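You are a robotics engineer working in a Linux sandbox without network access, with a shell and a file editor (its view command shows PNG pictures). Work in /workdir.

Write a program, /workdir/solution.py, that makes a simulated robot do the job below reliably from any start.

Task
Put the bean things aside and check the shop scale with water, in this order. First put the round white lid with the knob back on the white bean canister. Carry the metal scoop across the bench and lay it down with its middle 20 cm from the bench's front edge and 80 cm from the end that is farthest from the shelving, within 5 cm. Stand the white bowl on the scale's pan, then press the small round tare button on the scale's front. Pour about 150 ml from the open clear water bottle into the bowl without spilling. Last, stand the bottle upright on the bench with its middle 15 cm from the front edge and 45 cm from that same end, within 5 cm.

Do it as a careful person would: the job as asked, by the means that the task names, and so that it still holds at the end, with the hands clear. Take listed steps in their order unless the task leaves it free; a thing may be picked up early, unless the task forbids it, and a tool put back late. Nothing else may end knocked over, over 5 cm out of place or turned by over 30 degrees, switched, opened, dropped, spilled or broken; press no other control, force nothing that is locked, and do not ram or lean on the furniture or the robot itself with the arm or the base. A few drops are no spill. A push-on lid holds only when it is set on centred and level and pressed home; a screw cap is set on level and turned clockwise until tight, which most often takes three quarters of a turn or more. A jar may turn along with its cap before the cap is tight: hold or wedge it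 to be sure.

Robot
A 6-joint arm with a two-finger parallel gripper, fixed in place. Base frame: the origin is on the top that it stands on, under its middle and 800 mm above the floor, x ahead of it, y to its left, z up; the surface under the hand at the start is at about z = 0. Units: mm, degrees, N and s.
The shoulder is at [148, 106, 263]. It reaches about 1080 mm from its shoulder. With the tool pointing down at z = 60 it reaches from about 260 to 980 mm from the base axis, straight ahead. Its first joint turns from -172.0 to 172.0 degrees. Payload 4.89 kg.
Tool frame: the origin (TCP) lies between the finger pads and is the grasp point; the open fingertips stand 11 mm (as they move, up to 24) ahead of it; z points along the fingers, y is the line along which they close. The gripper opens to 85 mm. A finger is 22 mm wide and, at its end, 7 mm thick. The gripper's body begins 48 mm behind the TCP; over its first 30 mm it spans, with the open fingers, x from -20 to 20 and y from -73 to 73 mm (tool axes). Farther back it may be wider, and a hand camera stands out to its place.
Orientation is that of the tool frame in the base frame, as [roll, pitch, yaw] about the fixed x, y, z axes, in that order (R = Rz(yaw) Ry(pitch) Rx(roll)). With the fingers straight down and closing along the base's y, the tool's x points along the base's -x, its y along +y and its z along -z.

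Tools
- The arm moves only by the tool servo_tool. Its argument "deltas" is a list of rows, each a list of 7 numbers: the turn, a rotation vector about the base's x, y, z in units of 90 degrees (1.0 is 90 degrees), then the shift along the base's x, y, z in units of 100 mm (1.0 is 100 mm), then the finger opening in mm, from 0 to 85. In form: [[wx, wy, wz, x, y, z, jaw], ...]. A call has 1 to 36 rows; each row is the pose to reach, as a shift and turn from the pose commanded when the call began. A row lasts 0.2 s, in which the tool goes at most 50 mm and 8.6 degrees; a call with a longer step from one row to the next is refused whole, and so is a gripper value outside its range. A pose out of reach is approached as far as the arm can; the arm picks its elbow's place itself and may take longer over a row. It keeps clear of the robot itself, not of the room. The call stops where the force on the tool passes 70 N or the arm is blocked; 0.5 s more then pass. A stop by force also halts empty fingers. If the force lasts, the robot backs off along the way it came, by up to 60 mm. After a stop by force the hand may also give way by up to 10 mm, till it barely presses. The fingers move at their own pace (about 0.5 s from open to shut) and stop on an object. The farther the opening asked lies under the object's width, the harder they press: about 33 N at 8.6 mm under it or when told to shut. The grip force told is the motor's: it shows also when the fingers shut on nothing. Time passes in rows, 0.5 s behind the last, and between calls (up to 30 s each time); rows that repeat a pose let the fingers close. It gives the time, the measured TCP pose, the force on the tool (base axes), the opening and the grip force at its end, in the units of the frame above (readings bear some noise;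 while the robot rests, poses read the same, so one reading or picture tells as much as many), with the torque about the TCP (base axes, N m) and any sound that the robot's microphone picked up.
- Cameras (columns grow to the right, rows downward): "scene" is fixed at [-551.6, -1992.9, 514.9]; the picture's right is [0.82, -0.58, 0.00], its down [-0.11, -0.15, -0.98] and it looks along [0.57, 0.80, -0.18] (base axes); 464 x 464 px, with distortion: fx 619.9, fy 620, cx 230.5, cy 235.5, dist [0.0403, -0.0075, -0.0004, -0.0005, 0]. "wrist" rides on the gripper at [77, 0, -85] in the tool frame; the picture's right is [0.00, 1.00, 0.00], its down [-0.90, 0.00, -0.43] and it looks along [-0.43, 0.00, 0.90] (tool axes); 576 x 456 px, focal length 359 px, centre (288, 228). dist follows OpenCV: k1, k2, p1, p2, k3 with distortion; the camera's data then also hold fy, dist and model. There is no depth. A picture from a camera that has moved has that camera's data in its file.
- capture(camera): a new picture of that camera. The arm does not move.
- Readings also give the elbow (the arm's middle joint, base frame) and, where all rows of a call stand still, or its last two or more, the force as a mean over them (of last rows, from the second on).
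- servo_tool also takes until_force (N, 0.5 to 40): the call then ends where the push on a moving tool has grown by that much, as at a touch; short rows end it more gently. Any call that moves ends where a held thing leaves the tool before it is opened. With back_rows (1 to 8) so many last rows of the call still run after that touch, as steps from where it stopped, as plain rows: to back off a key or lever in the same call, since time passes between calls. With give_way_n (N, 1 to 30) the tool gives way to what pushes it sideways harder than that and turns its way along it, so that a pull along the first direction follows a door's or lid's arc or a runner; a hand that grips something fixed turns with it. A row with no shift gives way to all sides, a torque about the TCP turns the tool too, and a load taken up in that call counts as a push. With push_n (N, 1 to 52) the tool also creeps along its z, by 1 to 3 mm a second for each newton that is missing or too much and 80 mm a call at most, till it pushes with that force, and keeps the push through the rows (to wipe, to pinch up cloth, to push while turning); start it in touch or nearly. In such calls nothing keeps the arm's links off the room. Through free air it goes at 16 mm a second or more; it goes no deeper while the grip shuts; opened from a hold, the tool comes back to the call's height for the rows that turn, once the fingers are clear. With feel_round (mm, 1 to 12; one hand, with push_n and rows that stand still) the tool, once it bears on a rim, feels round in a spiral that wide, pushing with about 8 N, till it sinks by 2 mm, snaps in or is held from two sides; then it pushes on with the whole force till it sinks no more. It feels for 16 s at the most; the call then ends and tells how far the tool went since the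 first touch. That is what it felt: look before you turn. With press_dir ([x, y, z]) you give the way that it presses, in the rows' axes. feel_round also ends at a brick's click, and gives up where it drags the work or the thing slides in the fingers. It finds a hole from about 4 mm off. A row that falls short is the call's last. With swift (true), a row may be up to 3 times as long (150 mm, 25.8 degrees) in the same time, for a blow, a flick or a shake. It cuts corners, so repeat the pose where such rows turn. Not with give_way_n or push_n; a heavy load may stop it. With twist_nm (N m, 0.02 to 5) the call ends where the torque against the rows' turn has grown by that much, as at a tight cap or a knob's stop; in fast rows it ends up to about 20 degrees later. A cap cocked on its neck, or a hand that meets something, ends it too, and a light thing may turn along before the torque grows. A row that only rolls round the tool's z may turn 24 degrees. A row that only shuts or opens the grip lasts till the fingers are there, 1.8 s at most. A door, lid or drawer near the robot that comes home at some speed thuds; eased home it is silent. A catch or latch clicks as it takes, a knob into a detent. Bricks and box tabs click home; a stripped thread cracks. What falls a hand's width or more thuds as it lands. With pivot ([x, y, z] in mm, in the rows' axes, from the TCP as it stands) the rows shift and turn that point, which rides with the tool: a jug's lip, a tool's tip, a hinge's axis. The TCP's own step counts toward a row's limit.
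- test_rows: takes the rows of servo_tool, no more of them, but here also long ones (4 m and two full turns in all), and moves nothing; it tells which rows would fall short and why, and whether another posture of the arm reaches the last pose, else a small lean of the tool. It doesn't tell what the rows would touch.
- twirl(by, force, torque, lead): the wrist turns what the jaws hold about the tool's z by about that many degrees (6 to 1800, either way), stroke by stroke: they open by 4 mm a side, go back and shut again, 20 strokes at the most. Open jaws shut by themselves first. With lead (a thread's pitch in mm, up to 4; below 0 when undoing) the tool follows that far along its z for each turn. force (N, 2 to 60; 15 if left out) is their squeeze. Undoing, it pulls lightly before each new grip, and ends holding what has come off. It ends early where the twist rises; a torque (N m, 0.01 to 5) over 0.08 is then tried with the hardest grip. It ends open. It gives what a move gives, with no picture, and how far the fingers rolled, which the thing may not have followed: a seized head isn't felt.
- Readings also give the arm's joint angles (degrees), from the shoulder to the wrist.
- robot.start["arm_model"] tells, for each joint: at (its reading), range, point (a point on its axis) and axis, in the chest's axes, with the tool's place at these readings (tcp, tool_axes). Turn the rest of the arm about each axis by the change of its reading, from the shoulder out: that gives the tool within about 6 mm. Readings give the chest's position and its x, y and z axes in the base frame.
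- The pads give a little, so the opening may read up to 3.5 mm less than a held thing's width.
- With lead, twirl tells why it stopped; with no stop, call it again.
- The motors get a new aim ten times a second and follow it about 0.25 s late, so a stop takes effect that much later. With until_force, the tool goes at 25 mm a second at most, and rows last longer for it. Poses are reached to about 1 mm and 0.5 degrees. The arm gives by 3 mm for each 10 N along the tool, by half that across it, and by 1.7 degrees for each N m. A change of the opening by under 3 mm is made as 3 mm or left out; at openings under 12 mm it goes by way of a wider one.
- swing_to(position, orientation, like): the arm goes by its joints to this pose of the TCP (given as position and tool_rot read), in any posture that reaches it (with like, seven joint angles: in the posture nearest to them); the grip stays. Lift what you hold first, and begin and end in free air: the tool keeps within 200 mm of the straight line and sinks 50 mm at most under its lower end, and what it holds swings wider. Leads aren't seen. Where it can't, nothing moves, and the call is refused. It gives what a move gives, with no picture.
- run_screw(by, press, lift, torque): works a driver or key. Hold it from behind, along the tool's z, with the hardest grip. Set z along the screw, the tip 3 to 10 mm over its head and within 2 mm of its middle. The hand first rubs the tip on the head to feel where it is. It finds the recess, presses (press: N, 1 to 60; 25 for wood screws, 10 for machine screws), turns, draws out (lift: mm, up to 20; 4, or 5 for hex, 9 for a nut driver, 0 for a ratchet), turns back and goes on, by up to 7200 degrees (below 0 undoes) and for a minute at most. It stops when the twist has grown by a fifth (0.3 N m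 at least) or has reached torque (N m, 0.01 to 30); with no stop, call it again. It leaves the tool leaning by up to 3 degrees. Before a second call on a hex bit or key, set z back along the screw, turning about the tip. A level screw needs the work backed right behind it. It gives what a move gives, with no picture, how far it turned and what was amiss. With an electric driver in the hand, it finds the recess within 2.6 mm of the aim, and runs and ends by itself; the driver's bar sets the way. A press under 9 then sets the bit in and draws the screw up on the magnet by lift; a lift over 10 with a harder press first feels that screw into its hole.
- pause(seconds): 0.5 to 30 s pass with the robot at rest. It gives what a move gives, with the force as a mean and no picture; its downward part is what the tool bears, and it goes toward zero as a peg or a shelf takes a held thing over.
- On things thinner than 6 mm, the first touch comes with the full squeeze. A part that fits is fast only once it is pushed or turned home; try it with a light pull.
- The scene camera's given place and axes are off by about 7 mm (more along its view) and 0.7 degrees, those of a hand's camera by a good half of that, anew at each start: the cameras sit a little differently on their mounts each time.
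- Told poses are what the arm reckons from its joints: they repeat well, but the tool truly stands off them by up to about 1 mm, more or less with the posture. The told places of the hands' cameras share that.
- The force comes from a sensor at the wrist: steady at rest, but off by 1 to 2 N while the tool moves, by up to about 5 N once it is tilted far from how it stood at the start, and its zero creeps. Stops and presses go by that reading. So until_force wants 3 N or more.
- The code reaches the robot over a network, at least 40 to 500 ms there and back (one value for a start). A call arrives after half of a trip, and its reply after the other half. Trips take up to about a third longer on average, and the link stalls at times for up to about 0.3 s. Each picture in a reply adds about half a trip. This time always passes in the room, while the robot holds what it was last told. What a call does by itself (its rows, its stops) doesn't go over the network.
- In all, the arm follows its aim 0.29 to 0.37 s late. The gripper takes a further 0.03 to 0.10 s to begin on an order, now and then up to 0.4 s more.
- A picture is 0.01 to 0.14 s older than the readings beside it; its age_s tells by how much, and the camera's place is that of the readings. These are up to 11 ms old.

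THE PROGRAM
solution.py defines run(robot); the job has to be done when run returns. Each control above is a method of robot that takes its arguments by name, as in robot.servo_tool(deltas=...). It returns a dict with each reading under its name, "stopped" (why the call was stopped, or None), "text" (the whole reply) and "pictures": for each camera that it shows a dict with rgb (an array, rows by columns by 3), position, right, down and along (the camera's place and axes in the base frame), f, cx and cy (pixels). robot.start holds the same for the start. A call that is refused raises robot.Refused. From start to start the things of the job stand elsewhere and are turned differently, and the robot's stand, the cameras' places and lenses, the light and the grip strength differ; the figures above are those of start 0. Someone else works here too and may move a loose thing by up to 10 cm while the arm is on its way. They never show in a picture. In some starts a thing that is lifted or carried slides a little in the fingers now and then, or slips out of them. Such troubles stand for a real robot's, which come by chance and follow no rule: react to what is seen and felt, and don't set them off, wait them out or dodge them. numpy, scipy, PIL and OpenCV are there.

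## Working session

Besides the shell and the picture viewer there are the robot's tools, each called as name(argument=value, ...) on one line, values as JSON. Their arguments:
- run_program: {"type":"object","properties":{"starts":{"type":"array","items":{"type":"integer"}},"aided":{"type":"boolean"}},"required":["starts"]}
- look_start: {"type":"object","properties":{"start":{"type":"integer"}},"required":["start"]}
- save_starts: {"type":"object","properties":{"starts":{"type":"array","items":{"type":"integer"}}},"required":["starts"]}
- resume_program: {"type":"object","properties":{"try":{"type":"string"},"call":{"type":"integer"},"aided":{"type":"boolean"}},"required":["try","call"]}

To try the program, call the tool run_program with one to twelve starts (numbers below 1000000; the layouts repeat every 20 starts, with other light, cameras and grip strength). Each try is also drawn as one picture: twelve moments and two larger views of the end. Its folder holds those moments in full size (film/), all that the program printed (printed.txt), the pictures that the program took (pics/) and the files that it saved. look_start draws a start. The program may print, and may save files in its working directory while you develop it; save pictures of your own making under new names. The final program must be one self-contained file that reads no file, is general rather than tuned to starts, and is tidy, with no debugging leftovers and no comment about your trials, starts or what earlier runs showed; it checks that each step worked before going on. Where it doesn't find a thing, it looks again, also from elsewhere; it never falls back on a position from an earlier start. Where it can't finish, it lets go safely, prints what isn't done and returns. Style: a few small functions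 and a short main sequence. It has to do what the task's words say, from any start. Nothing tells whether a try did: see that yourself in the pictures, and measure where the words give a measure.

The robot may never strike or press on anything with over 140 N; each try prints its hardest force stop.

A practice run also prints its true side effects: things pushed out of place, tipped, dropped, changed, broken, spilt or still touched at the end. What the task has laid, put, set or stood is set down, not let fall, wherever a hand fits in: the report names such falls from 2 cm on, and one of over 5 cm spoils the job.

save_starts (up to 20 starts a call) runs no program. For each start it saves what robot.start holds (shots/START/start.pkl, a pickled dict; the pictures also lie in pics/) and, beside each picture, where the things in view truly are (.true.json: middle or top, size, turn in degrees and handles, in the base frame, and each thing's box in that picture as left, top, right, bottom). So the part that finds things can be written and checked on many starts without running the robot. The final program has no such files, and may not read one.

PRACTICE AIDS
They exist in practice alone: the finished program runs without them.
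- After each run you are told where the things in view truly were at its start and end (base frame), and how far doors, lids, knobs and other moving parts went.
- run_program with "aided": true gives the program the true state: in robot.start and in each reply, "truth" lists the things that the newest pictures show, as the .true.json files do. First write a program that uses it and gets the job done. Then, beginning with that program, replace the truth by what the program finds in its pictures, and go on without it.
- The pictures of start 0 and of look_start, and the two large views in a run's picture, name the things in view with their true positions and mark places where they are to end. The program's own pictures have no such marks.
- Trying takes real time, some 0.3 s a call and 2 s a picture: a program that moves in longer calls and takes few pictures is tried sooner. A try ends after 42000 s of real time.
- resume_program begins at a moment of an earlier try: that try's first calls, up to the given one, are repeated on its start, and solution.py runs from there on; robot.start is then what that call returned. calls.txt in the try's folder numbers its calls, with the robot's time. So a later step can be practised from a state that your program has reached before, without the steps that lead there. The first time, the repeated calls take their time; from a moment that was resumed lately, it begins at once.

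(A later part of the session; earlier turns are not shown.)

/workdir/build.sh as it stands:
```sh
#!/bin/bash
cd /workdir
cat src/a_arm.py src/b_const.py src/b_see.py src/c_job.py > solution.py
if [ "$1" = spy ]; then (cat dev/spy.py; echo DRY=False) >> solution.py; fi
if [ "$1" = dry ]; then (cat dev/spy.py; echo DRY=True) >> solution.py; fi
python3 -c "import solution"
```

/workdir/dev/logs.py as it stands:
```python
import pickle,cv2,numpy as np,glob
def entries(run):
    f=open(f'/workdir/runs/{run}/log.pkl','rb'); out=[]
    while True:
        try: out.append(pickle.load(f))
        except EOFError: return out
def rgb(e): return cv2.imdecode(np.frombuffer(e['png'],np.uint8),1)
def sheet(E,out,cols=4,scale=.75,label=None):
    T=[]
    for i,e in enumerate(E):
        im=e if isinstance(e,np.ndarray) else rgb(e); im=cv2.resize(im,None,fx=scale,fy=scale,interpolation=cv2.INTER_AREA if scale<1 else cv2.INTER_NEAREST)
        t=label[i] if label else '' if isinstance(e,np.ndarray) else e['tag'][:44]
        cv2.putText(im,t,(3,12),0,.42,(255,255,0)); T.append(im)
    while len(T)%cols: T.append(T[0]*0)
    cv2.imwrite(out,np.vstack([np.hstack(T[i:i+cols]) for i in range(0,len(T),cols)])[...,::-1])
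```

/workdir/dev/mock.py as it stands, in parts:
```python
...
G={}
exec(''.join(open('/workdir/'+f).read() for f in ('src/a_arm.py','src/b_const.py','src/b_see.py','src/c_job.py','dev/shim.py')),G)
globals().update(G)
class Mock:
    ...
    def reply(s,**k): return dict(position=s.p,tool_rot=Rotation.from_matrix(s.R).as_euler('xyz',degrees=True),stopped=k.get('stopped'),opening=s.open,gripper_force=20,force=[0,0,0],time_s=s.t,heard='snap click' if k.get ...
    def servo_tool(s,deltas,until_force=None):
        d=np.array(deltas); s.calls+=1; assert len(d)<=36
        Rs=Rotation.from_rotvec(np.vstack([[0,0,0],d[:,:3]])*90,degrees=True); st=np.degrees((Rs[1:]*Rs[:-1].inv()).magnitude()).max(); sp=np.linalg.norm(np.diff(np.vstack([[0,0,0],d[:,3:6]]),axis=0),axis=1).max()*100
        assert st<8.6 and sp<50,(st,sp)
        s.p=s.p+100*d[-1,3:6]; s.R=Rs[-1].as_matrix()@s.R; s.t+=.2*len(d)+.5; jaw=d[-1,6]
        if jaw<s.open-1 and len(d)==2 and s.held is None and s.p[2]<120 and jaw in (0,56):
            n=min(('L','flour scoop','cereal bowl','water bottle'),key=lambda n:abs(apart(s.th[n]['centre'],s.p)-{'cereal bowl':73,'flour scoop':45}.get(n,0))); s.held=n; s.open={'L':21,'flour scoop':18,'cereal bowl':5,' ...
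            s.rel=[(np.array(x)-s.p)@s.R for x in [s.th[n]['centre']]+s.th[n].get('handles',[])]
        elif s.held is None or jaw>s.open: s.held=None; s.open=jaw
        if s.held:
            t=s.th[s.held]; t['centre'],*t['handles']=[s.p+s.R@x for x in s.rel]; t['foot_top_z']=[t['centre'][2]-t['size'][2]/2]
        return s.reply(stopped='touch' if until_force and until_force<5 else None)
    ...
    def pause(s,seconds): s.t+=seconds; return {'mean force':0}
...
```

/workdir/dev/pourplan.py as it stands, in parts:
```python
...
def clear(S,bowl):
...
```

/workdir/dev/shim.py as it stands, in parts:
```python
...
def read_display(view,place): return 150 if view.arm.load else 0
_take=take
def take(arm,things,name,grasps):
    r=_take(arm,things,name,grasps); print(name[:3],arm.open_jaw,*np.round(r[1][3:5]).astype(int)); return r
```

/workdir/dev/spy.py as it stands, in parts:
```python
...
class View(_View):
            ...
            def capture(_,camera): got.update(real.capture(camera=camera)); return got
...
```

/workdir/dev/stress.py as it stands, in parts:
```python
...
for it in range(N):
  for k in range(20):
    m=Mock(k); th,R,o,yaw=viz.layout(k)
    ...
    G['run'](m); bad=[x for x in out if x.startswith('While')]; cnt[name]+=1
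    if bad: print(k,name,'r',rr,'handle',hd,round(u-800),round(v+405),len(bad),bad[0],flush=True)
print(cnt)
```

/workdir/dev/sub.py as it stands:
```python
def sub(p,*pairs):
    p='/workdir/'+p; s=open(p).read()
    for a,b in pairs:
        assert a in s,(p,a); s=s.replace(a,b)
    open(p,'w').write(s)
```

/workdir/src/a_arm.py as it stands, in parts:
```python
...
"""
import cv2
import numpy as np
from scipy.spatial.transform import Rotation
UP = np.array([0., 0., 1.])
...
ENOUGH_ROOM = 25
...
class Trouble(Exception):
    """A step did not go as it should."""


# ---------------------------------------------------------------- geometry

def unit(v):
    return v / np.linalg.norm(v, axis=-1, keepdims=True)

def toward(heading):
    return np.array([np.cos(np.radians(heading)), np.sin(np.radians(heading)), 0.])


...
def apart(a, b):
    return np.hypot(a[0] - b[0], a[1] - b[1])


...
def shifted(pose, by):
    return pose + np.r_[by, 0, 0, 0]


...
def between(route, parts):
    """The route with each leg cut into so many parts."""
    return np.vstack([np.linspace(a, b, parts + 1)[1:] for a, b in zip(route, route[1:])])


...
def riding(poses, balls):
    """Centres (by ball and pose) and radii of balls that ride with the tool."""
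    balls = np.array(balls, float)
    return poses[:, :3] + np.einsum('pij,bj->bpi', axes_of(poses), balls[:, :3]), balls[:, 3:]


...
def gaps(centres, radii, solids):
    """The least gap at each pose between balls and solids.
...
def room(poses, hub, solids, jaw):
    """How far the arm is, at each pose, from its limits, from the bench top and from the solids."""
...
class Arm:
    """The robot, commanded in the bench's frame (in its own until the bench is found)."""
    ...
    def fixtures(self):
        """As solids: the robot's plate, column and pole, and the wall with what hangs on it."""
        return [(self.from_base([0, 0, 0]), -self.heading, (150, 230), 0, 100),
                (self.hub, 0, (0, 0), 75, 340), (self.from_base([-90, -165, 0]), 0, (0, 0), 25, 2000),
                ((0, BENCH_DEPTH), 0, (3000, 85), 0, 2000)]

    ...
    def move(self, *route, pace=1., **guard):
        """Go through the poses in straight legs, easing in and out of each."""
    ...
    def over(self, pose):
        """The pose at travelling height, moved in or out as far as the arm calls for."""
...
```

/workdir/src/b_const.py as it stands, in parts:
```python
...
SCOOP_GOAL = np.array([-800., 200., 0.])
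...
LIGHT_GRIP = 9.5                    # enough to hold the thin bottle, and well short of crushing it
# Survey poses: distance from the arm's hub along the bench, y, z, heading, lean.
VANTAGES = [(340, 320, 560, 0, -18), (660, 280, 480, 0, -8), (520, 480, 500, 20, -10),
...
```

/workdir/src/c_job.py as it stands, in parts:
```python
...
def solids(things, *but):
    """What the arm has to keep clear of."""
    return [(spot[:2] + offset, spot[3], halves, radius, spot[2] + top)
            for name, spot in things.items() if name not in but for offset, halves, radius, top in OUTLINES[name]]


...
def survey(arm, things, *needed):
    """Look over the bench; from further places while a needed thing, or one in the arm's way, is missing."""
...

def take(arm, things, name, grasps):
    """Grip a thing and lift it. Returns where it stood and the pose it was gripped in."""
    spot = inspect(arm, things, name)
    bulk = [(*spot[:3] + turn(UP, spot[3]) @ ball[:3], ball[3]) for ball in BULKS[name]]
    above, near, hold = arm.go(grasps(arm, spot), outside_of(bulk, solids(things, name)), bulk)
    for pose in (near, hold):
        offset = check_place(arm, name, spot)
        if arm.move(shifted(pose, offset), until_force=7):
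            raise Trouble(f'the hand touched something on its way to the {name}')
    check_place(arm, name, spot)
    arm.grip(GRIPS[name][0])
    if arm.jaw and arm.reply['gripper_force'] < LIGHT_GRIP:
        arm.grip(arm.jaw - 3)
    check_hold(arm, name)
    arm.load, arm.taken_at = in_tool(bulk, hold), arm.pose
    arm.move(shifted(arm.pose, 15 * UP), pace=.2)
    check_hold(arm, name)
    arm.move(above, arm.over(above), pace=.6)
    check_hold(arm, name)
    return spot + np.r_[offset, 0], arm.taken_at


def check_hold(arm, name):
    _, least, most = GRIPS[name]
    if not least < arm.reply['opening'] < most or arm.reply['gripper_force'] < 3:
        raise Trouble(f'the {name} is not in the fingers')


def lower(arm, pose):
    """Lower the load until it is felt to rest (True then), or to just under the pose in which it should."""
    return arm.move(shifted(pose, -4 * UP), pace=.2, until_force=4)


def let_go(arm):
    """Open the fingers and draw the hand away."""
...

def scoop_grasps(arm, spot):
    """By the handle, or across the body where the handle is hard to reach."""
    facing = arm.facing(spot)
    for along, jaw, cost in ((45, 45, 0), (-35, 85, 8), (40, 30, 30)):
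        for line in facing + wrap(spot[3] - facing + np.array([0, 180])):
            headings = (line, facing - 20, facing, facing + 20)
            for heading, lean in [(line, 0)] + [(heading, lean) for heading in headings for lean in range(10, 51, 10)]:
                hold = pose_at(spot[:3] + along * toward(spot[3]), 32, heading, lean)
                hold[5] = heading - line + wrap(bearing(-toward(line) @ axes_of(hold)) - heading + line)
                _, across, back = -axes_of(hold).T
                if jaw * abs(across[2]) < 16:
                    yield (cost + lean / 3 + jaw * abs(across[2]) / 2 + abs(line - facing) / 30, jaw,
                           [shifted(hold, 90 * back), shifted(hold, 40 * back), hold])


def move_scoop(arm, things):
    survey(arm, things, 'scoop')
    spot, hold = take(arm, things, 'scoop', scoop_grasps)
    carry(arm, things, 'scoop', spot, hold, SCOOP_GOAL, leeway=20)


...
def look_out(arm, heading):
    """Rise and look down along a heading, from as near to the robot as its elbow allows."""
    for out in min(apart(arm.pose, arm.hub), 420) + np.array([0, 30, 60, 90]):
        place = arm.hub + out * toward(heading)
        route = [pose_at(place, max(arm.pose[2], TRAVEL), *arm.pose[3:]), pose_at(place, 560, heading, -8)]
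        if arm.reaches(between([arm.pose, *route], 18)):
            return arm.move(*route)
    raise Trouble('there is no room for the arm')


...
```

View /workdir/dev/s.png

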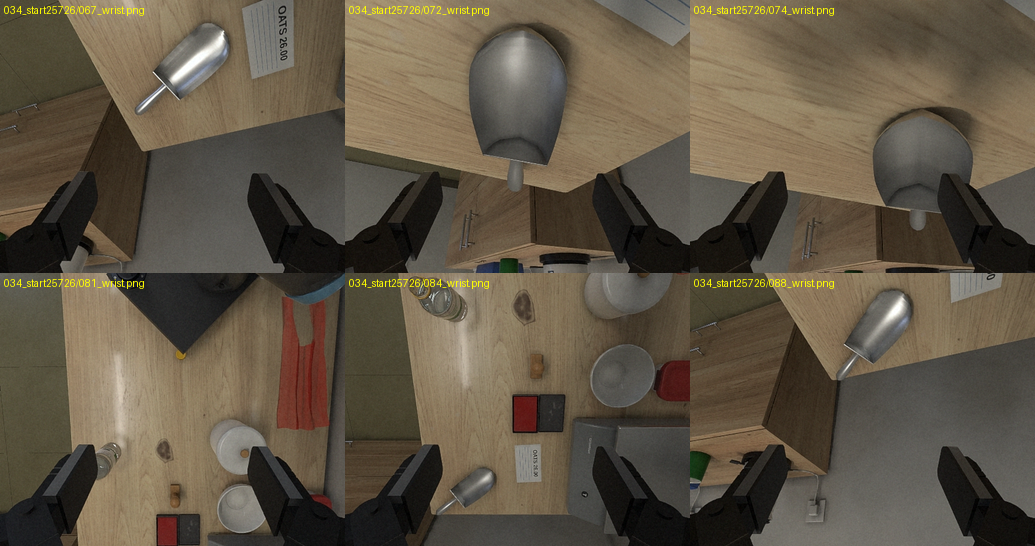

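```bash
cd /workdir && python3 - <<'EOF'
import sys; sys.path.insert(0,'dev')
from sub import sub
sub('src/a_arm.py',
('''    """A step did not go as it should."""
''','''    """A step did not go as it should."""


class NoRoom(Trouble):
    def __str__(self):
        return 'there is no room for the arm'
'''),
("        raise Trouble('there is no room for the arm')","        raise NoRoom"))
sub('src/c_job.py',
("    raise Trouble('there is no room for the arm')","    raise NoRoom"),
('''def take(arm, things, name, grasps):
    """Grip a thing and lift it. Returns where it stood and the pose it was gripped in."""
''','''def grasp(arm, things, name, grasps):
    """Grip a thing and lift it just clear. Returns where it stood and the pose that the hand came from."""
'''),
('''    arm.move(shifted(arm.pose, 15 * UP), pace=.2)
    check_hold(arm, name)
    arm.move(above, arm.over(above), pace=.6)
    check_hold(arm, name)
    return spot + np.r_[offset, 0], arm.taken_at
''','''    arm.move(shifted(arm.pose, 15 * UP), pace=.2)
    check_hold(arm, name)
    return spot + np.r_[offset, 0], above


def take(arm, things, name, grasps):
    """Grip a thing and lift it to travel. Returns where it stood and the pose it was gripped in."""
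    spot, above = grasp(arm, things, name, grasps)
    arm.move(above, arm.over(above), pace=.6)
    check_hold(arm, name)
    return spot, arm.taken_at
'''),
('''def scoop_grasps(arm, spot):
    """By the handle, or across the body where the handle is hard to reach."""
    facing = arm.facing(spot)
    for along, jaw, cost in ((45, 45, 0), (-35, 85, 8), (40, 30, 30)):
''','''def scoop_grasps(arm, spot, holds=BALANCED_HOLDS):
    """Across the scoop, with the fingers closing on a line that is about level."""
    facing = arm.facing(spot)
    for along, jaw, cost in holds:
'''),
("along * toward(spot[3]), 32, heading, lean)","along * toward(spot[3]), 29, heading, lean)"),
('''def move_scoop(arm, things):
    survey(arm, things, 'scoop')
    spot, hold = take(arm, things, 'scoop', scoop_grasps)
''','''def shift_scoop(arm, things):
    """Set the scoop a little nearer or freer, by any part in reach. It is kept low, as it may swivel."""
    grasp(arm, things, 'scoop', partial(scoop_grasps, holds=END_HOLDS))
    others = solids(things, 'scoop') + arm.fixtures()

    def merit(shift):
        poses, place = between([arm.pose, shifted(arm.pose, shift)], 2), things['scoop'][:3] + shift
        free = [*room(poses, arm.hub, others, 85), *gaps(*riding(poses, arm.load), others), place[1] - 50]
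        return min(*free, ENOUGH_ROOM) - apart(place, SCOOP_GOAL) / 10
    shift = max((length * toward(angle) for length in (60, 110) for angle in range(0, 360, 20)), key=merit)
    arm.move(shifted(arm.pose, shift), pace=.3)
    lower(arm, shifted(arm.taken_at, shift))
    let_go(arm)
    things['scoop'][:3] += shift


def move_scoop(arm, things):
    survey(arm, things, 'scoop')
    try:
        spot, hold = take(arm, things, 'scoop', scoop_grasps)
    except NoRoom:
        shift_scoop(arm, things)
        spot, hold = take(arm, things, 'scoop', scoop_grasps)
'''))
sub('src/a_arm.py',('import cv2\n','from functools import partial\n\nimport cv2\n'))
sub('src/b_const.py',("# Survey poses","""# Holds on the scoop: distance from its middle towards the handle, opening, cost. Only a balanced one keeps it level.
BALANCED_HOLDS = [(0, 85, 0), (-15, 85, 6)]
END_HOLDS = [(45, 45, 0), (-40, 85, 0), (-70, 85, 10), (85, 45, 10), (40, 30, 20)]
# Survey poses"""))
sub('dev/shim.py',("print(name[:3],arm.open_jaw,","print(name[:3],arm.open_jaw,round(apart(r[0],r[1])),"))
EOF
sed -i "s/{'cereal bowl':73,'flour scoop':45}/{'cereal bowl':73,'flour scoop':20}/" dev/mock.py
(python3 dev/mock.py 0 1 2 3 4 5 6 7 8 9 > /tmp/n1.txt &); python3 dev/mock.py 10 11 12 13 14 15 16 17 18 19 > /tmp/n2.txt; sleep 3; cat /tmp/n1.txt /tmp/n2.txt | sed 's/lid[^|]*|//; s/| bow.* T/ T/'
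```

```text
0  sco 85 0 -34 0  T 201 73 2.2
1  sco 85 0 17 30  T 226 77 2.0
2  sco 85 0 -48 0  T 202 72 2.2
3  sco 85 0 18 0  T 200 72 2.1
4  sco 85 0 1 0  T 201 73 2.2
5  sco 85 0 -31 30  T 208 74 2.2
6  sco 85 0 -62 40  T 218 76 2.1
7  sco 85 0 50 0  T 219 75 2.0
8  sco 85 0 -64 0  T 202 72 2.2
9  sco 85 0 -45 30  T 208 75 2.3
10  sco 85 0 -91 0  T 206 73 2.1
11  sco 85 0 13 0  T 204 72 2.1
12  sco 85 0 13 0  T 200 71 2.2
13  sco 85 0 -46 40  T 214 75 2.2
14  sco 85 0 36 0  T 203 71 2.0
15  sco 85 0 -21 20  T 210 74 2.1
16  sco 85 0 -22 0  T 202 72 2.2
17  sco 85 0 40 10  T 207 73 2.1
18  sco 85 0 -24 10  T 206 73 2.3
19  sco 85 0 -52 0  T 202 72 2.3
```

```bash
cd /workdir && python3 - <<'EOF'
import sys; sys.path.insert(0,'dev')
from sub import sub
sub('dev/shim.py',("_take=take","_shift=shift_scoop\ndef shift_scoop(arm,things):\n    a=things['scoop'].copy(); _shift(arm,things); print('While shifted',arm.open_jaw,round(apart(a,arm.taken_at)),np.round(arm.taken_at[3:5]),np.round(things['scoop']-a)[:2])\n_take=take"))
sub('dev/stress.py',("len(bad),bad[0],","len(bad),[b[-45:] for b in bad[:2]],"),("for k in range(20):","for k in (eval(sys.argv[5]) if len(sys.argv)>5 else range(20)):"))
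EOF
(timeout 570 python3 dev/stress.py 7 20 105 scoop "[1,5,6,9,13,15,18]" > /tmp/s1.txt 2>&1 &) ; timeout 570 python3 dev/stress.py 8 7 105 scoop,scoop,bottle; sleep 20; cat /tmp/s1.txt
```

```text
1 flour scoop r 1079 handle 23 -110 78 1 ['While shifted 85 70 [ 4. 40.] [-103.   38.]']
1 flour scoop r 1040 handle 27 -133 134 1 ['While shifted 85 70 [ 3. 20.] [-110.    0.]']
13 water bottle r 717 handle 0 -405 91 1 ['While shifted 85 70 [-46.  10.] [-55.  95.]']
5 flour scoop r 1039 handle 162 -141 111 1 ['While shifted 45 45 [-36.  30.] [-110.    0.]']
6 flour scoop r 1038 handle -99 -129 153 6 ['e scoop across: there is no room for the arm.', 'e scoop across: there is no room for the arm.']
7 flour scoop r 995 handle 88 -137 139 1 ['While shifted 45 45 [-12.  20.] [-110.    0.]']
17 flour scoop r 980 handle -90 -189 110 1 ['While shifted 45 45 [-37.  20.] [-110.    0.]']
6 flour scoop r 1058 handle -61 -120 118 6 ['e scoop across: there is no room for the arm.', 'e scoop across: there is no room for the arm.']
7 flour scoop r 964 handle 91 -165 160 1 ['While shifted 45 45 [-31.  20.] [-110.    0.]']
9 flour scoop r 1064 handle -49 -109 133 6 ['e scoop across: there is no room for the arm.', 'e scoop across: there is no room for the arm.']
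13 water bottle r 650 handle 0 -470 108 1 ['While shifted 85 70 [-34.  10.] [-84.  71.]']
1 flour scoop r 1039 handle 74 -153 78 6 ['e scoop across: there is no room for the arm.', 'e scoop across: there is no room for the arm.']
9 water bottle r 786 handle 0 -420 99 1 ['While shifted 85 70 [-45.  40.] [-84.  71.]']
1 flour scoop r 1071 handle 87 -96 149 6 ['e scoop across: there is no room for the arm.', 'e scoop across: there is no room for the arm.']
5 flour scoop r 1038 handle -143 -151 86 1 ['While shifted 45 45 [17. 40.] [-110.    0.]']
9 flour scoop r 1044 handle -66 -150 74 6 ['e scoop across: there is no room for the arm.', 'e scoop across: there is no room for the arm.']
6 flour scoop r 1063 handle -33 -118 104 1 ['While shifted 85 70 [-51.  40.] [-110.    0.]']
15 flour scoop r 1035 handle -156 -134 101 1 ['While shifted 45 85 [ 7. 20.] [-55.  95.]']
Counter({'flour scoop': 94, 'water bottle': 46})
1 flour scoop r 1043 handle 12 -144 92 1 ['While shifted 85 70 [-7. 20.] [-110.    0.]']
9 flour scoop r 1070 handle 32 -112 104 6 ['e scoop across: there is no room for the arm.', 'e scoop across: there is no room for the arm.']
6 flour scoop r 1077 handle -16 -97 125 1 ['While shifted 85 70 [-33.  40.] [-103.   38.]']
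15 flour scoop r 1033 handle -147 -139 87 1 ['While shifted 45 85 [16. 20.] [-55.  95.]']
6 flour scoop r 1075 handle -90 -94 140 6 ['e scoop across: there is no room for the arm.', 'e scoop across: there is no room for the arm.']
9 flour scoop r 1089 handle 20 -85 127 6 ['e scoop across: there is no room for the arm.', 'e scoop across: there is no room for the arm.']
1 flour scoop r 1030 handle 21 -158 92 1 ['While shifted 85 40 [ 2. 30.] [-110.    0.]']
15 flour scoop r 1018 handle -125 -151 102 1 ['While shifted 45 45 [-16.  20.] [-84.  71.]']
6 flour scoop r 1039 handle -45 -119 188 1 ['While shifted 85 70 [-59.  40.] [-110.    0.]']
9 flour scoop r 1071 handle -20 -95 158 1 ['While shifted 85 70 [-35.  30.] [-110.    0.]']
1 flour scoop r 1065 handle -14 -101 152 1 ['While shifted 85 40 [-30.  40.] [-103.   38.]']
9 flour scoop r 1076 handle 2 -112 85 6 ['e scoop across: there is no room for the arm.', 'e scoop across: there is no room for the arm.']
6 flour scoop r 1078 handle -30 -101 107 1 ['While shifted 85 70 [-48.  40.] [-110.    0.]']
6 flour scoop r 1047 handle -102 -122 147 6 ['e scoop across: there is no room for the arm.', 'e scoop across: there is no room for the arm.']
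6 flour scoop r 975 handle -92 -183 197 1 ['While shifted 45 45 [ 6. 20.] [-103.   38.]']
9 flour scoop r 990 handle -61 -158 242 1 ['While shifted 85 70 [-12.  10.] [-110.    0.]']
1 flour scoop r 1070 handle 20 -111 102 1 ['While shifted 85 70 [ 1. 30.] [-110.    0.]']
9 flour scoop r 1076 handle -70 -116 75 6 ['e scoop across: there is no room for the arm.', 'e scoop across: there is no room for the arm.']
15 flour scoop r 1059 handle -126 -116 75 6 ['e scoop across: there is no room for the arm.', 'e scoop across: there is no room for the arm.']
6 flour scoop r 1040 handle -95 -126 156 6 ['e scoop across: there is no room for the arm.', 'e scoop across: there is no room for the arm.']
9 flour scoop r 1019 handle -69 -142 183 6 ['e scoop across: there is no room for the arm.', 'e scoop across: there is no room for the arm.']
15 flour scoop r 1034 handle -111 -133 105 1 ['While shifted 30 40 [-16.  30.] [-84.  71.]']
13 flour scoop r 971 handle -81 -125 148 1 ['While shifted 45 45 [-31.  20.] [-84.  71.]']
6 flour scoop r 1079 handle -6 -89 144 1 ['While shifted 85 70 [-22.  30.] [-103.   38.]']
9 flour scoop r 1070 handle 16 -118 87 6 ['e scoop across: there is no room for the arm.', 'e scoop across: there is no room for the arm.']
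1 flour scoop r 965 handle 94 -229 86 1 ['While shifted 45 45 [-42.  20.] [-103.   38.]']
1 flour scoop r 1029 handle 45 -161 85 1 ['While shifted 85 40 [24. 40.] [-103.   38.]']
1 flour scoop r 1049 handle 6 -124 134 1 ['While shifted 85 70 [-11.  20.] [-110.    0.]']
9 flour scoop r 1062 handle -80 -115 119 6 ['e scoop across: there is no room for the arm.', 'e scoop across: there is no room for the arm.']
6 flour scoop r 1027 handle -84 -137 167 6 ['e scoop across: there is no room for the arm.', 'e scoop across: there is no room for the arm.']
18 flour scoop r 1019 handle 125 -146 118 1 ['While shifted 45 45 [-16.  20.] [-103.   38.]']
5 flour scoop r 1073 handle -178 -114 87 1 ['While shifted 45 45 [-18.  40.] [-110.    0.]']
13 flour scoop r 1007 handle -73 -89 148 1 ['While shifted 30 40 [-31.  30.] [-103.   38.]']
6 flour scoop r 1049 handle -42 -128 119 1 ['While shifted 85 70 [-60.  40.] [-110.    0.]']
15 flour scoop r 1044 handle 165 -129 84 1 ['While shifted 45 45 [-32.  30.] [-103.   38.]']
```

```bash
cd /workdir && cat >> dev/spy.py <<'EOF'
_take=take
def take(arm,things,name,grasps):
    r=_take(arm,things,name,grasps)
    if name in ('scoop','bowl'):
        t=[t for t in arm.robot.capture(camera='wrist').get('truth',[]) if name in t['name']]
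        print(f'[{name} lean {r[1][4]:.0f} open',arm.reply['opening'],arm.reply['gripper_force'],'N',*[(x.get('tilt'),round(x['centre'][2]-arm.reply['position'][2])) for x in t],end='] ')
    return r
_shift=shift_scoop
def shift_scoop(arm,things):
    print('SHIFT',end=' '); _shift(arm,things)
EOF
./build.sh dry
```

```text
(no output)
```

run_program(starts=[90442,25726,88047,29,500032,2213,67105,500070], aided=true)

```text
start 90442: the program ran to its end; ended at 265 s after 153 calls; force stops 0; side effects: none; picture: runs/036_start90442/film.png
truly, at the start (base frame, mm): bean canister middle [471.0, -287.0, 60.0], turned 22.0 degrees; flour scoop middle [384.0, -726.0, 21.0], turned 87.0 degrees; packing bench top top [302.0, -221.0, 0.0], turned -45.0 degrees; cereal bowl middle [629.0, -375.0, 34.0], turned -45.0 degrees; shop scale pan top [895.0, -491.0, 105.0], turned -45.0 degrees; shop scale tare button middle [822.0, -649.0, 64.0], slid to -0.0 (shut 0.0, open 2.0); water bottle middle [260.0, -583.0, 107.0], turned -82.0 degrees; rubber stamp middle [474.0, -502.0, 39.0], turned -45.0 degrees; lid middle [177.0, -177.0, 7.0], turned -45.0 degrees; ink pad middle [573.0, -587.0, 8.0], turned -45.0 degrees
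truly, at the end (base frame, mm): bean canister middle [471.0, -287.0, 60.0], turned 22.0 degrees; flour scoop middle [144.0, -361.0, 21.0], turned 120.0 degrees; packing bench top top [302.0, -221.0, 0.0], turned -45.0 degrees; cereal bowl middle [878.0, -487.0, 139.0], turned -71.0 degrees; shop scale tare button middle [822.0, -649.0, 64.0], slid to -0.0 (shut 0.0, open 2.0); water bottle middle [368.0, -654.0, 107.0], turned -49.0 degrees; rubber stamp middle [474.0, -502.0, 39.0], turned -45.0 degrees; ink pad middle [573.0, -587.0, 8.0], turned -45.0 degrees; lid middle [471.0, -287.0, 128.0], turned -58.0 degrees
truly, parts that move: shop scale tare button slides from 0 (shut) to 2 (open) mm: -0 at the start, -0 to 1.9 on the way, -0 at the end; price checker switch turns from -7 (shut) to 7 (open) degrees: -7 at the start, -7 to -7 on the way, -7 at the end; left packing bench drawer slides from 0 (shut) to 620 (open) mm: 0 at the start, 0 to 0 on the way, 0 at the end; right packing bench drawer slides from 0 (shut) to 620 (open) mm: 0 at the start, 0 to 0 on the way, 0 at the end; top steel chest drawer slides from 0 (shut) to 455 (open) mm: 0 at the start, 0 to 0 on the way, 0 at the end
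lid0.48/2 lid0.38/2 lid0.20/3 inhand [ 5.  0. -6.] 0.79 touch 1.7
[scoop lean 0 open 72.5 19.8 N (1, -9)] touch 0.5
bow0.62/3 bow0.67/7 bow0.54/1 [bowl lean 18 open 5.3 19.1 N (1, -39)] touch 0.2
0 g 0 g tilt 82.0 jaw 57.7 11.8 0 g touch 44.2
The scale shows 150 g.

start 25726: the program ran to its end; ended at 344 s after 175 calls; force stops 0; side effects: none; picture: runs/036_start25726/film.png
truly, at the start (base frame, mm): bean canister middle [436.0, -288.0, 60.0], turned 97.0 degrees; flour scoop middle [516.0, -881.0, 21.0], turned -108.0 degrees; packing bench top top [267.0, -256.0, 0.0], turned -45.0 degrees; cereal bowl middle [594.0, -410.0, 34.0], turned -45.0 degrees; shop scale pan top [859.0, -527.0, 105.0], turned -45.0 degrees; shop scale tare button middle [786.0, -685.0, 64.0], slid to -0.0 (shut 0.0, open 2.0); water bottle middle [199.0, -582.0, 107.0], turned 93.0 degrees; lid middle [141.0, -212.0, 7.0], turned -45.0 degrees
truly, at the end (base frame, mm): bean canister middle [436.0, -289.0, 60.0], turned 97.0 degrees; flour scoop middle [130.0, -402.0, 21.0], turned -140.0 degrees; packing bench top top [267.0, -256.0, 0.0], turned -45.0 degrees; cereal bowl middle [849.0, -526.0, 139.0], turned -57.0 degrees; shop scale tare button middle [786.0, -685.0, 64.0], slid to -0.0 (shut 0.0, open 2.0); water bottle middle [337.0, -689.0, 107.0], turned 132.0 degrees; rubber stamp middle [438.0, -537.0, 39.0], turned -45.0 degrees; ink pad middle [537.0, -622.0, 8.0], turned -45.0 degrees
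truly, parts that move: shop scale tare button slides from 0 (shut) to 2 (open) mm: -0 at the start, -0 to 0.9 on the way, -0 at the end; price checker switch turns from -7 (shut) to 7 (open) degrees: -7 at the start, -7 to -7 on the way, -7 at the end; left packing bench drawer slides from 0 (shut) to 620 (open) mm: 0 at the start, 0 to 0 on the way, 0 at the end; right packing bench drawer slides from 0 (shut) to 620 (open) mm: 0 at the start, 0 to 0 on the way, 0 at the end; top steel chest drawer slides from 0 (shut) to 455 (open) mm: 0 at the start, 0 to 0 on the way, 0 at the end
inhand [ 0.5 -0.5  0. ] 0.86 touch 12.9
sco0.10/5 While carrying the scoop across: the scoop seems to have moved.
sco0.12/10 sco0.01/7 [scoop lean 40 open 73.6 31.1 N (3, -8)] touch -0.4
[bowl lean 18 open 5.2 29.4 N (1, -39)] touch 0.7
0 g 0 g tilt 82.0 jaw 58.0 9.3 0 g touch 0.3
The scale shows 150 g.

start 88047: the program ran to its end; ended at 359 s after 158 calls; force stops 0; side effects: none; picture: runs/036_start88047/film.png
truly, at the start (base frame, mm): bean canister middle [480.0, 57.0, 60.0], turned 158.0 degrees; flour scoop middle [937.0, -219.0, 21.0], turned 48.0 degrees; packing bench top top [370.0, 57.0, 0.0], turned 0.0 degrees; cereal bowl middle [710.0, 180.0, 34.0], turned 0.0 degrees; shop scale pan top [980.0, 285.0, 105.0], turned 0.0 degrees; water bottle middle [648.0, 49.0, 107.0], turned -108.0 degrees; price checker switch middle [523.0, 369.0, 284.0], turned to -7.0 degrees (shut -7.0, open 7.0); lid middle [313.0, 160.0, 22.0], turned 0.0 degrees; plastic bag middle [301.0, 361.0, 12.0], its own corners [[478.0, 293.0, 20.0], [467.0, 452.0, 24.0], [89.0, 407.0, 11.0], [92.0, 287.0, 18.0]], 68% lying open; lid middle [250.0, 0.0, 7.0],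 turned 0.0 degrees
truly, at the end (base frame, mm): bean canister middle [480.0, 57.0, 60.0], turned 158.0 degrees; flour scoop middle [366.0, -155.0, 21.0], turned -25.0 degrees; packing bench top top [370.0, 57.0, 0.0], turned 0.0 degrees; cereal bowl middle [965.0, 276.0, 139.0], turned 47.0 degrees; water bottle middle [714.0, -203.0, 107.0], turned -10.0 degrees; rubber stamp middle [690.0, -20.0, 39.0], turned 0.0 degrees; ink pad middle [820.0, -10.0, 8.0], turned 0.0 degrees; lid middle [480.0, 57.0, 128.0], turned -24.0 degrees
truly, parts that move: price checker switch turns from -7 (shut) to 7 (open) degrees: -7 at the start, -7 to -7 on the way, -7 at the end; shop scale tare button slides from 0 (shut) to 2 (open) mm: -0 at the start, -0 to 1.7 on the way, -0 at the end; left packing bench drawer slides from 0 (shut) to 620 (open) mm: 0 at the start, 0 to 0 on the way, 0 at the end; right packing bench drawer slides from 0 (shut) to 620 (open) mm: 0 at the start, 0 to 0 on the way, 0 at the end; top steel chest drawer slides from 0 (shut) to 455 (open) mm: 0 at the start, 0 to 0 on the way, 0 at the end
inhand [ 0.5 -0.5 -1.5] 0.78 touch 0.1
[scoop lean 0 open 72.8 24.7 N (1, -8)] touch 0.2
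[bowl lean 18 open 4.8 23.4 N (1, -39)] touch 0.3
0 g 0 g tilt 82.0 jaw 58.0 15.6 0 g touch 0.3
The scale shows 150 g.

start 29: the program ran to its end; ended at 333 s after 159 calls; force stops 0; side effects: none; picture: runs/036_start29/film.png
truly, at the start (base frame, mm): bean canister middle [449.0, -220.0, 60.0], turned 136.0 degrees; flour scoop middle [518.0, -875.0, 21.0], turned -92.0 degrees; packing bench top top [267.0, -256.0, 0.0], turned -45.0 degrees; cereal bowl middle [535.0, -387.0, 34.0], turned -70.0 degrees; shop scale pan top [859.0, -527.0, 105.0], turned -45.0 degrees; shop scale tare button middle [786.0, -685.0, 64.0], slid to -0.0 (shut 0.0, open 2.0); water bottle middle [245.0, -731.0, 107.0], turned -64.0 degrees; price checker switch middle [595.0, -145.0, 284.0], turned to -7.0 degrees (shut -7.0, open 7.0); plastic bag middle [432.0, 7.0, 12.0], its own corners [[510.0, -166.0, 20.0], [614.0, -46.0, 24.0], [316.0, 189.0, 11.0], [232.0, 103.0, 18.0]], 68% lying open; lid middle [299.0, -143.0, 22.0], turned -45.0 degrees
truly, at the end (base frame, mm): bean canister middle [450.0, -219.0, 60.0], turned 135.0 degrees; flour scoop middle [120.0, -400.0, 21.0], turned -111.0 degrees; packing bench top top [267.0, -256.0, 0.0], turned -45.0 degrees; cereal bowl middle [846.0, -521.0, 139.0], turned -64.0 degrees; shop scale tare button middle [786.0, -685.0, 64.0], slid to -0.0 (shut 0.0, open 2.0); water bottle middle [333.0, -682.0, 107.0], turned -54.0 degrees; rubber stamp middle [438.0, -537.0, 39.0], turned -45.0 degrees; ink pad middle [537.0, -622.0, 8.0], turned -45.0 degrees
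truly, parts that move: shop scale tare button slides from 0 (shut) to 2 (open) mm: -0 at the start, -0 to 1.4 on the way, -0 at the end; price checker switch turns from -7 (shut) to 7 (open) degrees: -7 at the start, -7 to -7 on the way, -7 at the end; left packing bench drawer slides from 0 (shut) to 620 (open) mm: 0 at the start, 0 to 0 on the way, 0 at the end; right packing bench drawer slides from 0 (shut) to 620 (open) mm: 0 at the start, 0 to 0 on the way, 0 at the end; top steel chest drawer slides from 0 (shut) to 455 (open) mm: 0 at the start, 0 to 0 on the way, 0 at the end
inhand [ 0.   0.  -2.2] 0.94 touch 1.5
sco0.15/10 [scoop lean 30 open 73.3 34.3 N (4, -8)] touch 0.0
[bowl lean 18 open 3.5 31.1 N (1, -39)] touch 0.5
0 g 0 g tilt 82.0 jaw 56.8 15.3 0 g touch 1.0
The scale shows 150 g.

start 500032: the program ran to its end; ended at 269 s after 164 calls; force stops 0; side effects: scoop on the floor; picture: runs/036_start500032/film.png
truly, at the start (base frame, mm): bean canister middle [501.0, -225.0, 60.0], turned -163.0 degrees; flour scoop middle [367.0, -724.0, 21.0], turned 147.0 degrees; packing bench top top [302.0, -221.0, 0.0], turned -45.0 degrees; cereal bowl middle [629.0, -375.0, 34.0], turned -45.0 degrees; shop scale pan top [895.0, -491.0, 105.0], turned -45.0 degrees; shop scale tare button middle [822.0, -649.0, 64.0], slid to -0.0 (shut 0.0, open 2.0); water bottle middle [395.0, -433.0, 107.0], turned 74.0 degrees; price checker switch middle [630.0, -109.0, 284.0], turned to -7.0 degrees (shut -7.0, open 7.0); plastic bag middle [468.0, 43.0, 12.0], its own corners [[545.0, -131.0, 20.0], [650.0, -10.0, 24.0], [351.0, 225.0, 11.0], [267.0, 138.0, 18.0]], 68% lying open; lid middle [334.0, -108.0, 22.0], turned -45.0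 degrees
truly, at the end (base frame, mm): bean canister middle [501.0, -225.0, 60.0], turned -163.0 degrees; flour scoop middle [65.0, -1030.0, -785.0], turned 90.0 degrees; packing bench top top [302.0, -221.0, 0.0], turned -45.0 degrees; cereal bowl middle [629.0, -375.0, 34.0], turned -45.0 degrees; shop scale pan top [895.0, -491.0, 105.0], turned -45.0 degrees; shop scale tare button middle [822.0, -649.0, 64.0], slid to -0.0 (shut 0.0, open 2.0); water bottle middle [395.0, -433.0, 107.0], turned 74.0 degrees
truly, parts that move: shop scale tare button slides from 0 (shut) to 2 (open) mm: -0 at the start, -0 to -0 on the way, -0 at the end; price checker switch turns from -7 (shut) to 7 (open) degrees: -7 at the start, -7 to -7 on the way, -7 at the end; left packing bench drawer slides from 0 (shut) to 620 (open) mm: 0 at the start, 0 to 0 on the way, 0 at the end; right packing bench drawer slides from 0 (shut) to 620 (open) mm: 0 at the start, 0 to 0 on the way, 0 at the end; top steel chest drawer slides from 0 (shut) to 455 (open) mm: 0 at the start, 0 to 0 on the way, 0 at the end
inhand [ 0.  -1.  -6.8] 0.67 touch 7.0
[scoop lean 0 open 72.5 28.0 N (0, -9)] While carrying the scoop across: stopped in row 10: the held thing left the tool; the commanded pose is now the measured one.
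While carrying the scoop across: the scoop cannot be seen.
While carrying the scoop across: the scoop cannot be seen.
While carrying the scoop across: the scoop cannot be seen.
While carrying the scoop across: the scoop cannot be seen.
While carrying the scoop across: the scoop cannot be seen.
Not done: carrying the scoop across; standing the bowl on the scale; taring the scale; pouring the water and standing the bottle down

start 2213: the program ran to its end; ended at 392 s after 188 calls; force stops 0; side effects: none; picture: runs/036_start2213/film.png
truly, at the start (base frame, mm): bean canister middle [484.0, -136.0, 60.0], turned 97.0 degrees; flour scoop middle [573.0, -861.0, 21.0], turned -92.0 degrees; packing bench top top [302.0, -150.0, 0.0], turned -45.0 degrees; cereal bowl middle [632.0, -326.0, 34.0], turned -44.0 degrees; shop scale pan top [895.0, -420.0, 105.0], turned -45.0 degrees; shop scale tare button middle [821.0, -578.0, 64.0], slid to -0.0 (shut 0.0, open 2.0); water bottle middle [270.0, -619.0, 107.0], turned -29.0 degrees; rubber stamp middle [474.0, -431.0, 39.0], turned -45.0 degrees
truly, at the end (base frame, mm): bean canister middle [484.0, -136.0, 60.0], turned 97.0 degrees; flour scoop middle [168.0, -317.0, 21.0], turned -176.0 degrees; packing bench top top [302.0, -150.0, 0.0], turned -45.0 degrees; cereal bowl middle [881.0, -416.0, 139.0], turned 4.0 degrees; water bottle middle [368.0, -579.0, 107.0], turned -20.0 degrees; rubber stamp middle [474.0, -431.0, 39.0], turned -45.0 degrees; ink pad middle [573.0, -516.0, 8.0], turned -45.0 degrees
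truly, parts that move: shop scale tare button slides from 0 (shut) to 2 (open) mm: -0 at the start, -0 to 1.6 on the way, -0 at the end; price checker switch turns from -7 (shut) to 7 (open) degrees: -7 at the start, -7 to -7 on the way, -7 at the end; left packing bench drawer slides from 0 (shut) to 620 (open) mm: 0 at the start, 0 to 0 on the way, 0 at the end; right packing bench drawer slides from 0 (shut) to 620 (open) mm: 0 at the start, 0 to 0 on the way, 0 at the end; top steel chest drawer slides from 0 (shut) to 455 (open) mm: 0 at the start, 0 to 0 on the way, 0 at the end
inhand [ 0.5 -0.5 -2.2] 0.87 touch 0.0
sco0.16/2 sco0.02/1 While carrying the scoop across: the scoop seems to have moved.
sco0.16/2 sco0.02/5 [scoop lean 40 open 73.0 21.3 N (2, -8)] touch 3.6
[bowl lean 18 open 4.9 19.9 N (1, -41)] touch 1.5
0 g 0 g tilt 82.0 jaw 57.8 11.3 0 g touch 0.5
The scale shows 150 g.

start 67105: the program ran to its end; ended at 413 s after 191 calls; force stops 0; side effects: none; picture: runs/036_start67105/film.png
truly, at the start (base frame, mm): bean canister middle [382.0, -279.0, 60.0], turned 36.0 degrees; flour scoop middle [436.0, -913.0, 21.0], turned 103.0 degrees; packing bench top top [267.0, -256.0, 0.0], turned -45.0 degrees; cereal bowl middle [592.0, -424.0, 34.0], turned -55.0 degrees; shop scale pan top [859.0, -527.0, 105.0], turned -45.0 degrees; shop scale tare button middle [786.0, -685.0, 64.0], slid to -0.0 (shut 0.0, open 2.0); water bottle middle [343.0, -415.0, 107.0], turned -43.0 degrees; price checker switch middle [595.0, -145.0, 284.0], turned to -7.0 degrees (shut -7.0, open 7.0); lid middle [728.0, -290.0, 59.0], turned 45.0 degrees; food box middle [728.0, -290.0, 30.0], turned 45.0 degrees; lid middle [299.0,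 -143.0, 22.0], turned -45.0 degrees
truly, at the end (base frame, mm): bean canister middle [382.0, -279.0, 60.0], turned 36.0 degrees; flour scoop middle [117.0, -408.0, 21.0], turned 98.0 degrees; packing bench top top [267.0, -256.0, 0.0], turned -45.0 degrees; cereal bowl middle [845.0, -523.0, 139.0], turned -4.0 degrees; shop scale tare button middle [786.0, -685.0, 64.0], slid to -0.0 (shut 0.0, open 2.0); water bottle middle [332.0, -692.0, 107.0], turned -163.0 degrees; rubber stamp middle [438.0, -537.0, 39.0], turned -45.0 degrees; ink pad middle [537.0, -622.0, 8.0], turned -45.0 degrees
truly, parts that move: shop scale tare button slides from 0 (shut) to 2 (open) mm: -0 at the start, -0 to 1.6 on the way, -0 at the end; price checker switch turns from -7 (shut) to 7 (open) degrees: -7 at the start, -7 to -7 on the way, -7 at the end; left packing bench drawer slides from 0 (shut) to 620 (open) mm: 0 at the start, 0 to 0 on the way, 0 at the end; right packing bench drawer slides from 0 (shut) to 620 (open) mm: 0 at the start, 0 to 0 on the way, 0 at the end; top steel chest drawer slides from 0 (shut) to 455 (open) mm: 0 at the start, 0 to 0 on the way, 0 at the end
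inhand [ 1.5 -3.  -5.2] 0.33 touch 27.0
sco0.01/11 While carrying the scoop across: the scoop seems to have moved.
[scoop lean 0 open 72.9 32.4 N (1, -9)] touch 0.7
[bowl lean 18 open 3.7 29.4 N (1, -39)] touch 0.6
0 g 0 g tilt 82.0 jaw 59.2 9.6 0 g touch 6.0
The scale shows 150 g.

start 500070: the program ran to its end; ended at 271 s after 158 calls; force stops 0; side effects: none; picture: runs/036_start500070/film.png
truly, at the start (base frame, mm): bean canister middle [180.0, 371.0, 60.0], turned 45.0 degrees; flour scoop middle [783.0, 510.0, 21.0], turned -47.0 degrees; packing bench top top [186.0, 267.0, 0.0], turned 45.0 degrees; cereal bowl middle [303.0, 544.0, 34.0], turned -147.0 degrees; shop scale pan top [456.0, 859.0, 105.0], turned 45.0 degrees; shop scale tare button middle [614.0, 786.0, 64.0], slid to -0.0 (shut 0.0, open 2.0); water bottle middle [415.0, 315.0, 107.0], turned 33.0 degrees; price checker switch middle [74.0, 595.0, 284.0], turned to -7.0 degrees (shut -7.0, open 7.0); lid middle [73.0, 299.0, 22.0], turned 45.0 degrees; plastic bag middle [-78.0, 432.0, 12.0], its own corners [[96.0, 510.0, 20.0], [-25.0, 614.0, 24.0], [-260.0, 316.0, 11.0], [-173.0, 232.0, 18.0]], 68% lying open; lid middle [219.0, 728.0, 59.0], turned 135.0 degrees; food box middle [219.0, 728.0, 30.0], turned 135.0 degrees; lid middle [141.0, 141.0, 7.0], turned 45.0 degrees
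truly, at the end (base frame, mm): bean canister middle [179.0, 373.0, 60.0], turned 42.0 degrees; flour scoop middle [329.0, 130.0, 21.0], turned 25.0 degrees; packing bench top top [186.0, 267.0, 0.0], turned 45.0 degrees; cereal bowl middle [453.0, 847.0, 139.0], turned -161.0 degrees; shop scale tare button middle [614.0, 786.0, 64.0], slid to -0.0 (shut 0.0, open 2.0); water bottle middle [618.0, 337.0, 107.0], turned -50.0 degrees; rubber stamp middle [467.0, 438.0, 39.0], turned 45.0 degrees; ink pad middle [552.0, 537.0, 8.0], turned 45.0 degrees
truly, parts that move: shop scale tare button slides from 0 (shut) to 2 (open) mm: -0 at the start, -0 to 1.2 on the way, -0 at the end; price checker switch turns from -7 (shut) to 7 (open) degrees: -7 at the start, -7 to -7 on the way, -7 at the end; left packing bench drawer slides from 0 (shut) to 620 (open) mm: 0 at the start, 0 to 0 on the way, 0 at the end; right packing bench drawer slides from 0 (shut) to 620 (open) mm: 0 at the start, 0 to 0 on the way, 0 at the end; top steel chest drawer slides from 0 (shut) to 455 (open) mm: 0 at the start, 0 to 0 on the way, 0 at the end
lid0.73/2 inhand [-1.  -1.5 -2.2] 0.84 touch 3.5
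[scoop lean 0 open 72.9 40.8 N (1, -9)] touch 1.9
[bowl lean 18 open 3.5 38.0 N (1, -40)] touch 1.5
0 g 0 g tilt 82.0 jaw 58.1 11.8 0 g touch 1.0
The scale shows 150 g.
```

```bash
cd /workdir
python3 - <<'EOF'
import sys; sys.path.insert(0,'dev')
from logs import *
L=[]
for r in ('036_start90442','036_start88047'):
    E=entries(r); L+=E[-3:]; print([(e['tag'][:30],e['time'],e['jaw']) for e in E[-3:]])
sheet(L,'dev/s.png',3,.7)
EOF
tail -28 runs/036_start90442/calls.txt | tr '\n' ';'
```

```text
[('glance:bottle<check_place<gras', 203.5, 85.1), ('read_scale<read_scale<pour', 247.7, 57.7), ('glance:bottle<inspect<carry<po', 264.9, 85.1)]
[('glance:bottle<check_place<gras', 278.5, 85.2), ('read_scale<read_scale<pour', 336.3, 58.0), ('glance:bottle<inspect<carry<po', 358.3, 85.2)]
126 187.3 s test_rows;127 192.2 s servo_tool;128 192.3 s capture;129 200.9 s servo_tool;130 200.9 s capture;131 203.5 s servo_tool;132 203.6 s capture;133 205.5 s servo_tool;134 207.3 s servo_tool;135 208.6 s servo_tool;136 212.2 s servo_tool;137 212.3 s test_rows;138 220.2 s servo_tool;139 224.2 s servo_tool;140 230.1 s servo_tool;141 238.7 s pause;142 241.8 s servo_tool;143 241.9 s test_rows;144 247.7 s servo_tool;145 247.8 s capture;146 248.4 s test_rows;147 255.4 s servo_tool;148 256.5 s servo_tool;149 258.3 s servo_tool;150 261.4 s servo_tool;151 261.5 s test_rows;152 264.9 s servo_tool;153 264.9 s capture;
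```

View /workdir/dev/s.png

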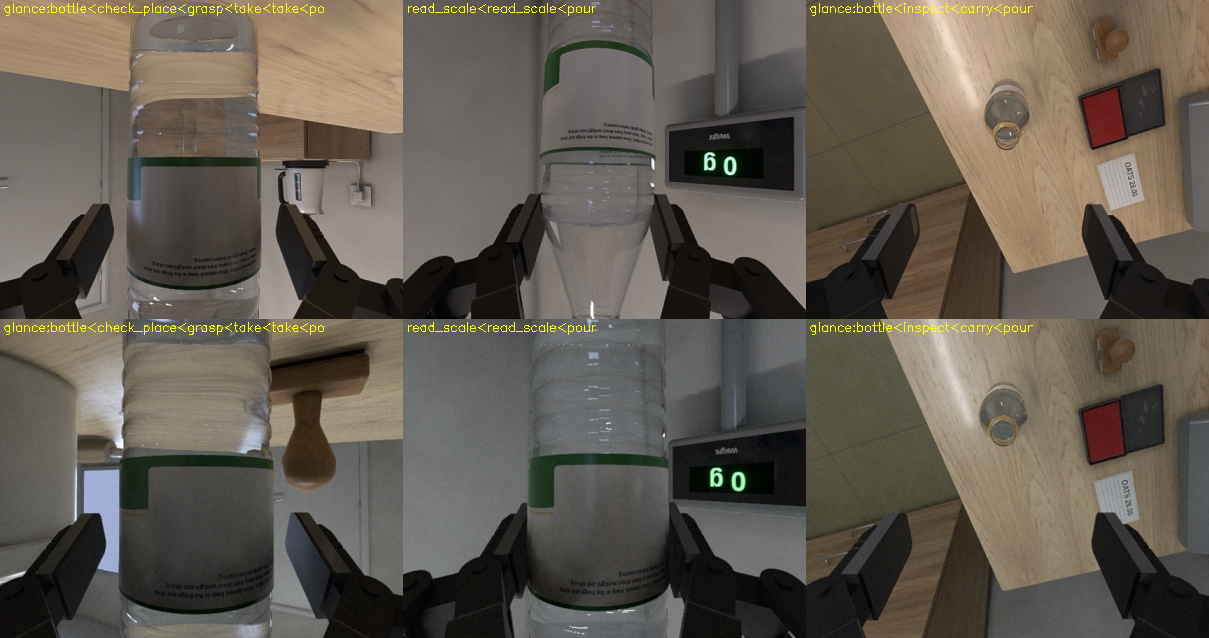

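```bash
cd /workdir && cat src/a_arm.py src/b_const.py > solution.py && cat >> solution.py <<'EOF'

def run(robot):
    arm=Arm(robot); arm.jaw=53
    def show(tag):
        t=robot.capture(camera='wrist').get('truth',[])
        for x in t:
            if 'bottle' in x['name']: print(tag,arm.reply['time_s'],round(arm.reply['position'][2]),np.round(np.array(x['centre'])-arm.reply['position']),x.get('tilt'),arm.reply['opening'],arm.reply['gripper_force'])
    show('start')
    for k in range(5):
        arm.move(shifted(arm.pose,45*UP),pace=.5); show('up')
    for k in range(2):
        arm.reply=robot.pause(seconds=6); show('wait')
    for k in range(6):
        arm.move(shifted(arm.pose,(-1)**k*200*toward(30)),pace=.7); show('side')
EOF
```

```text
(no output)
```

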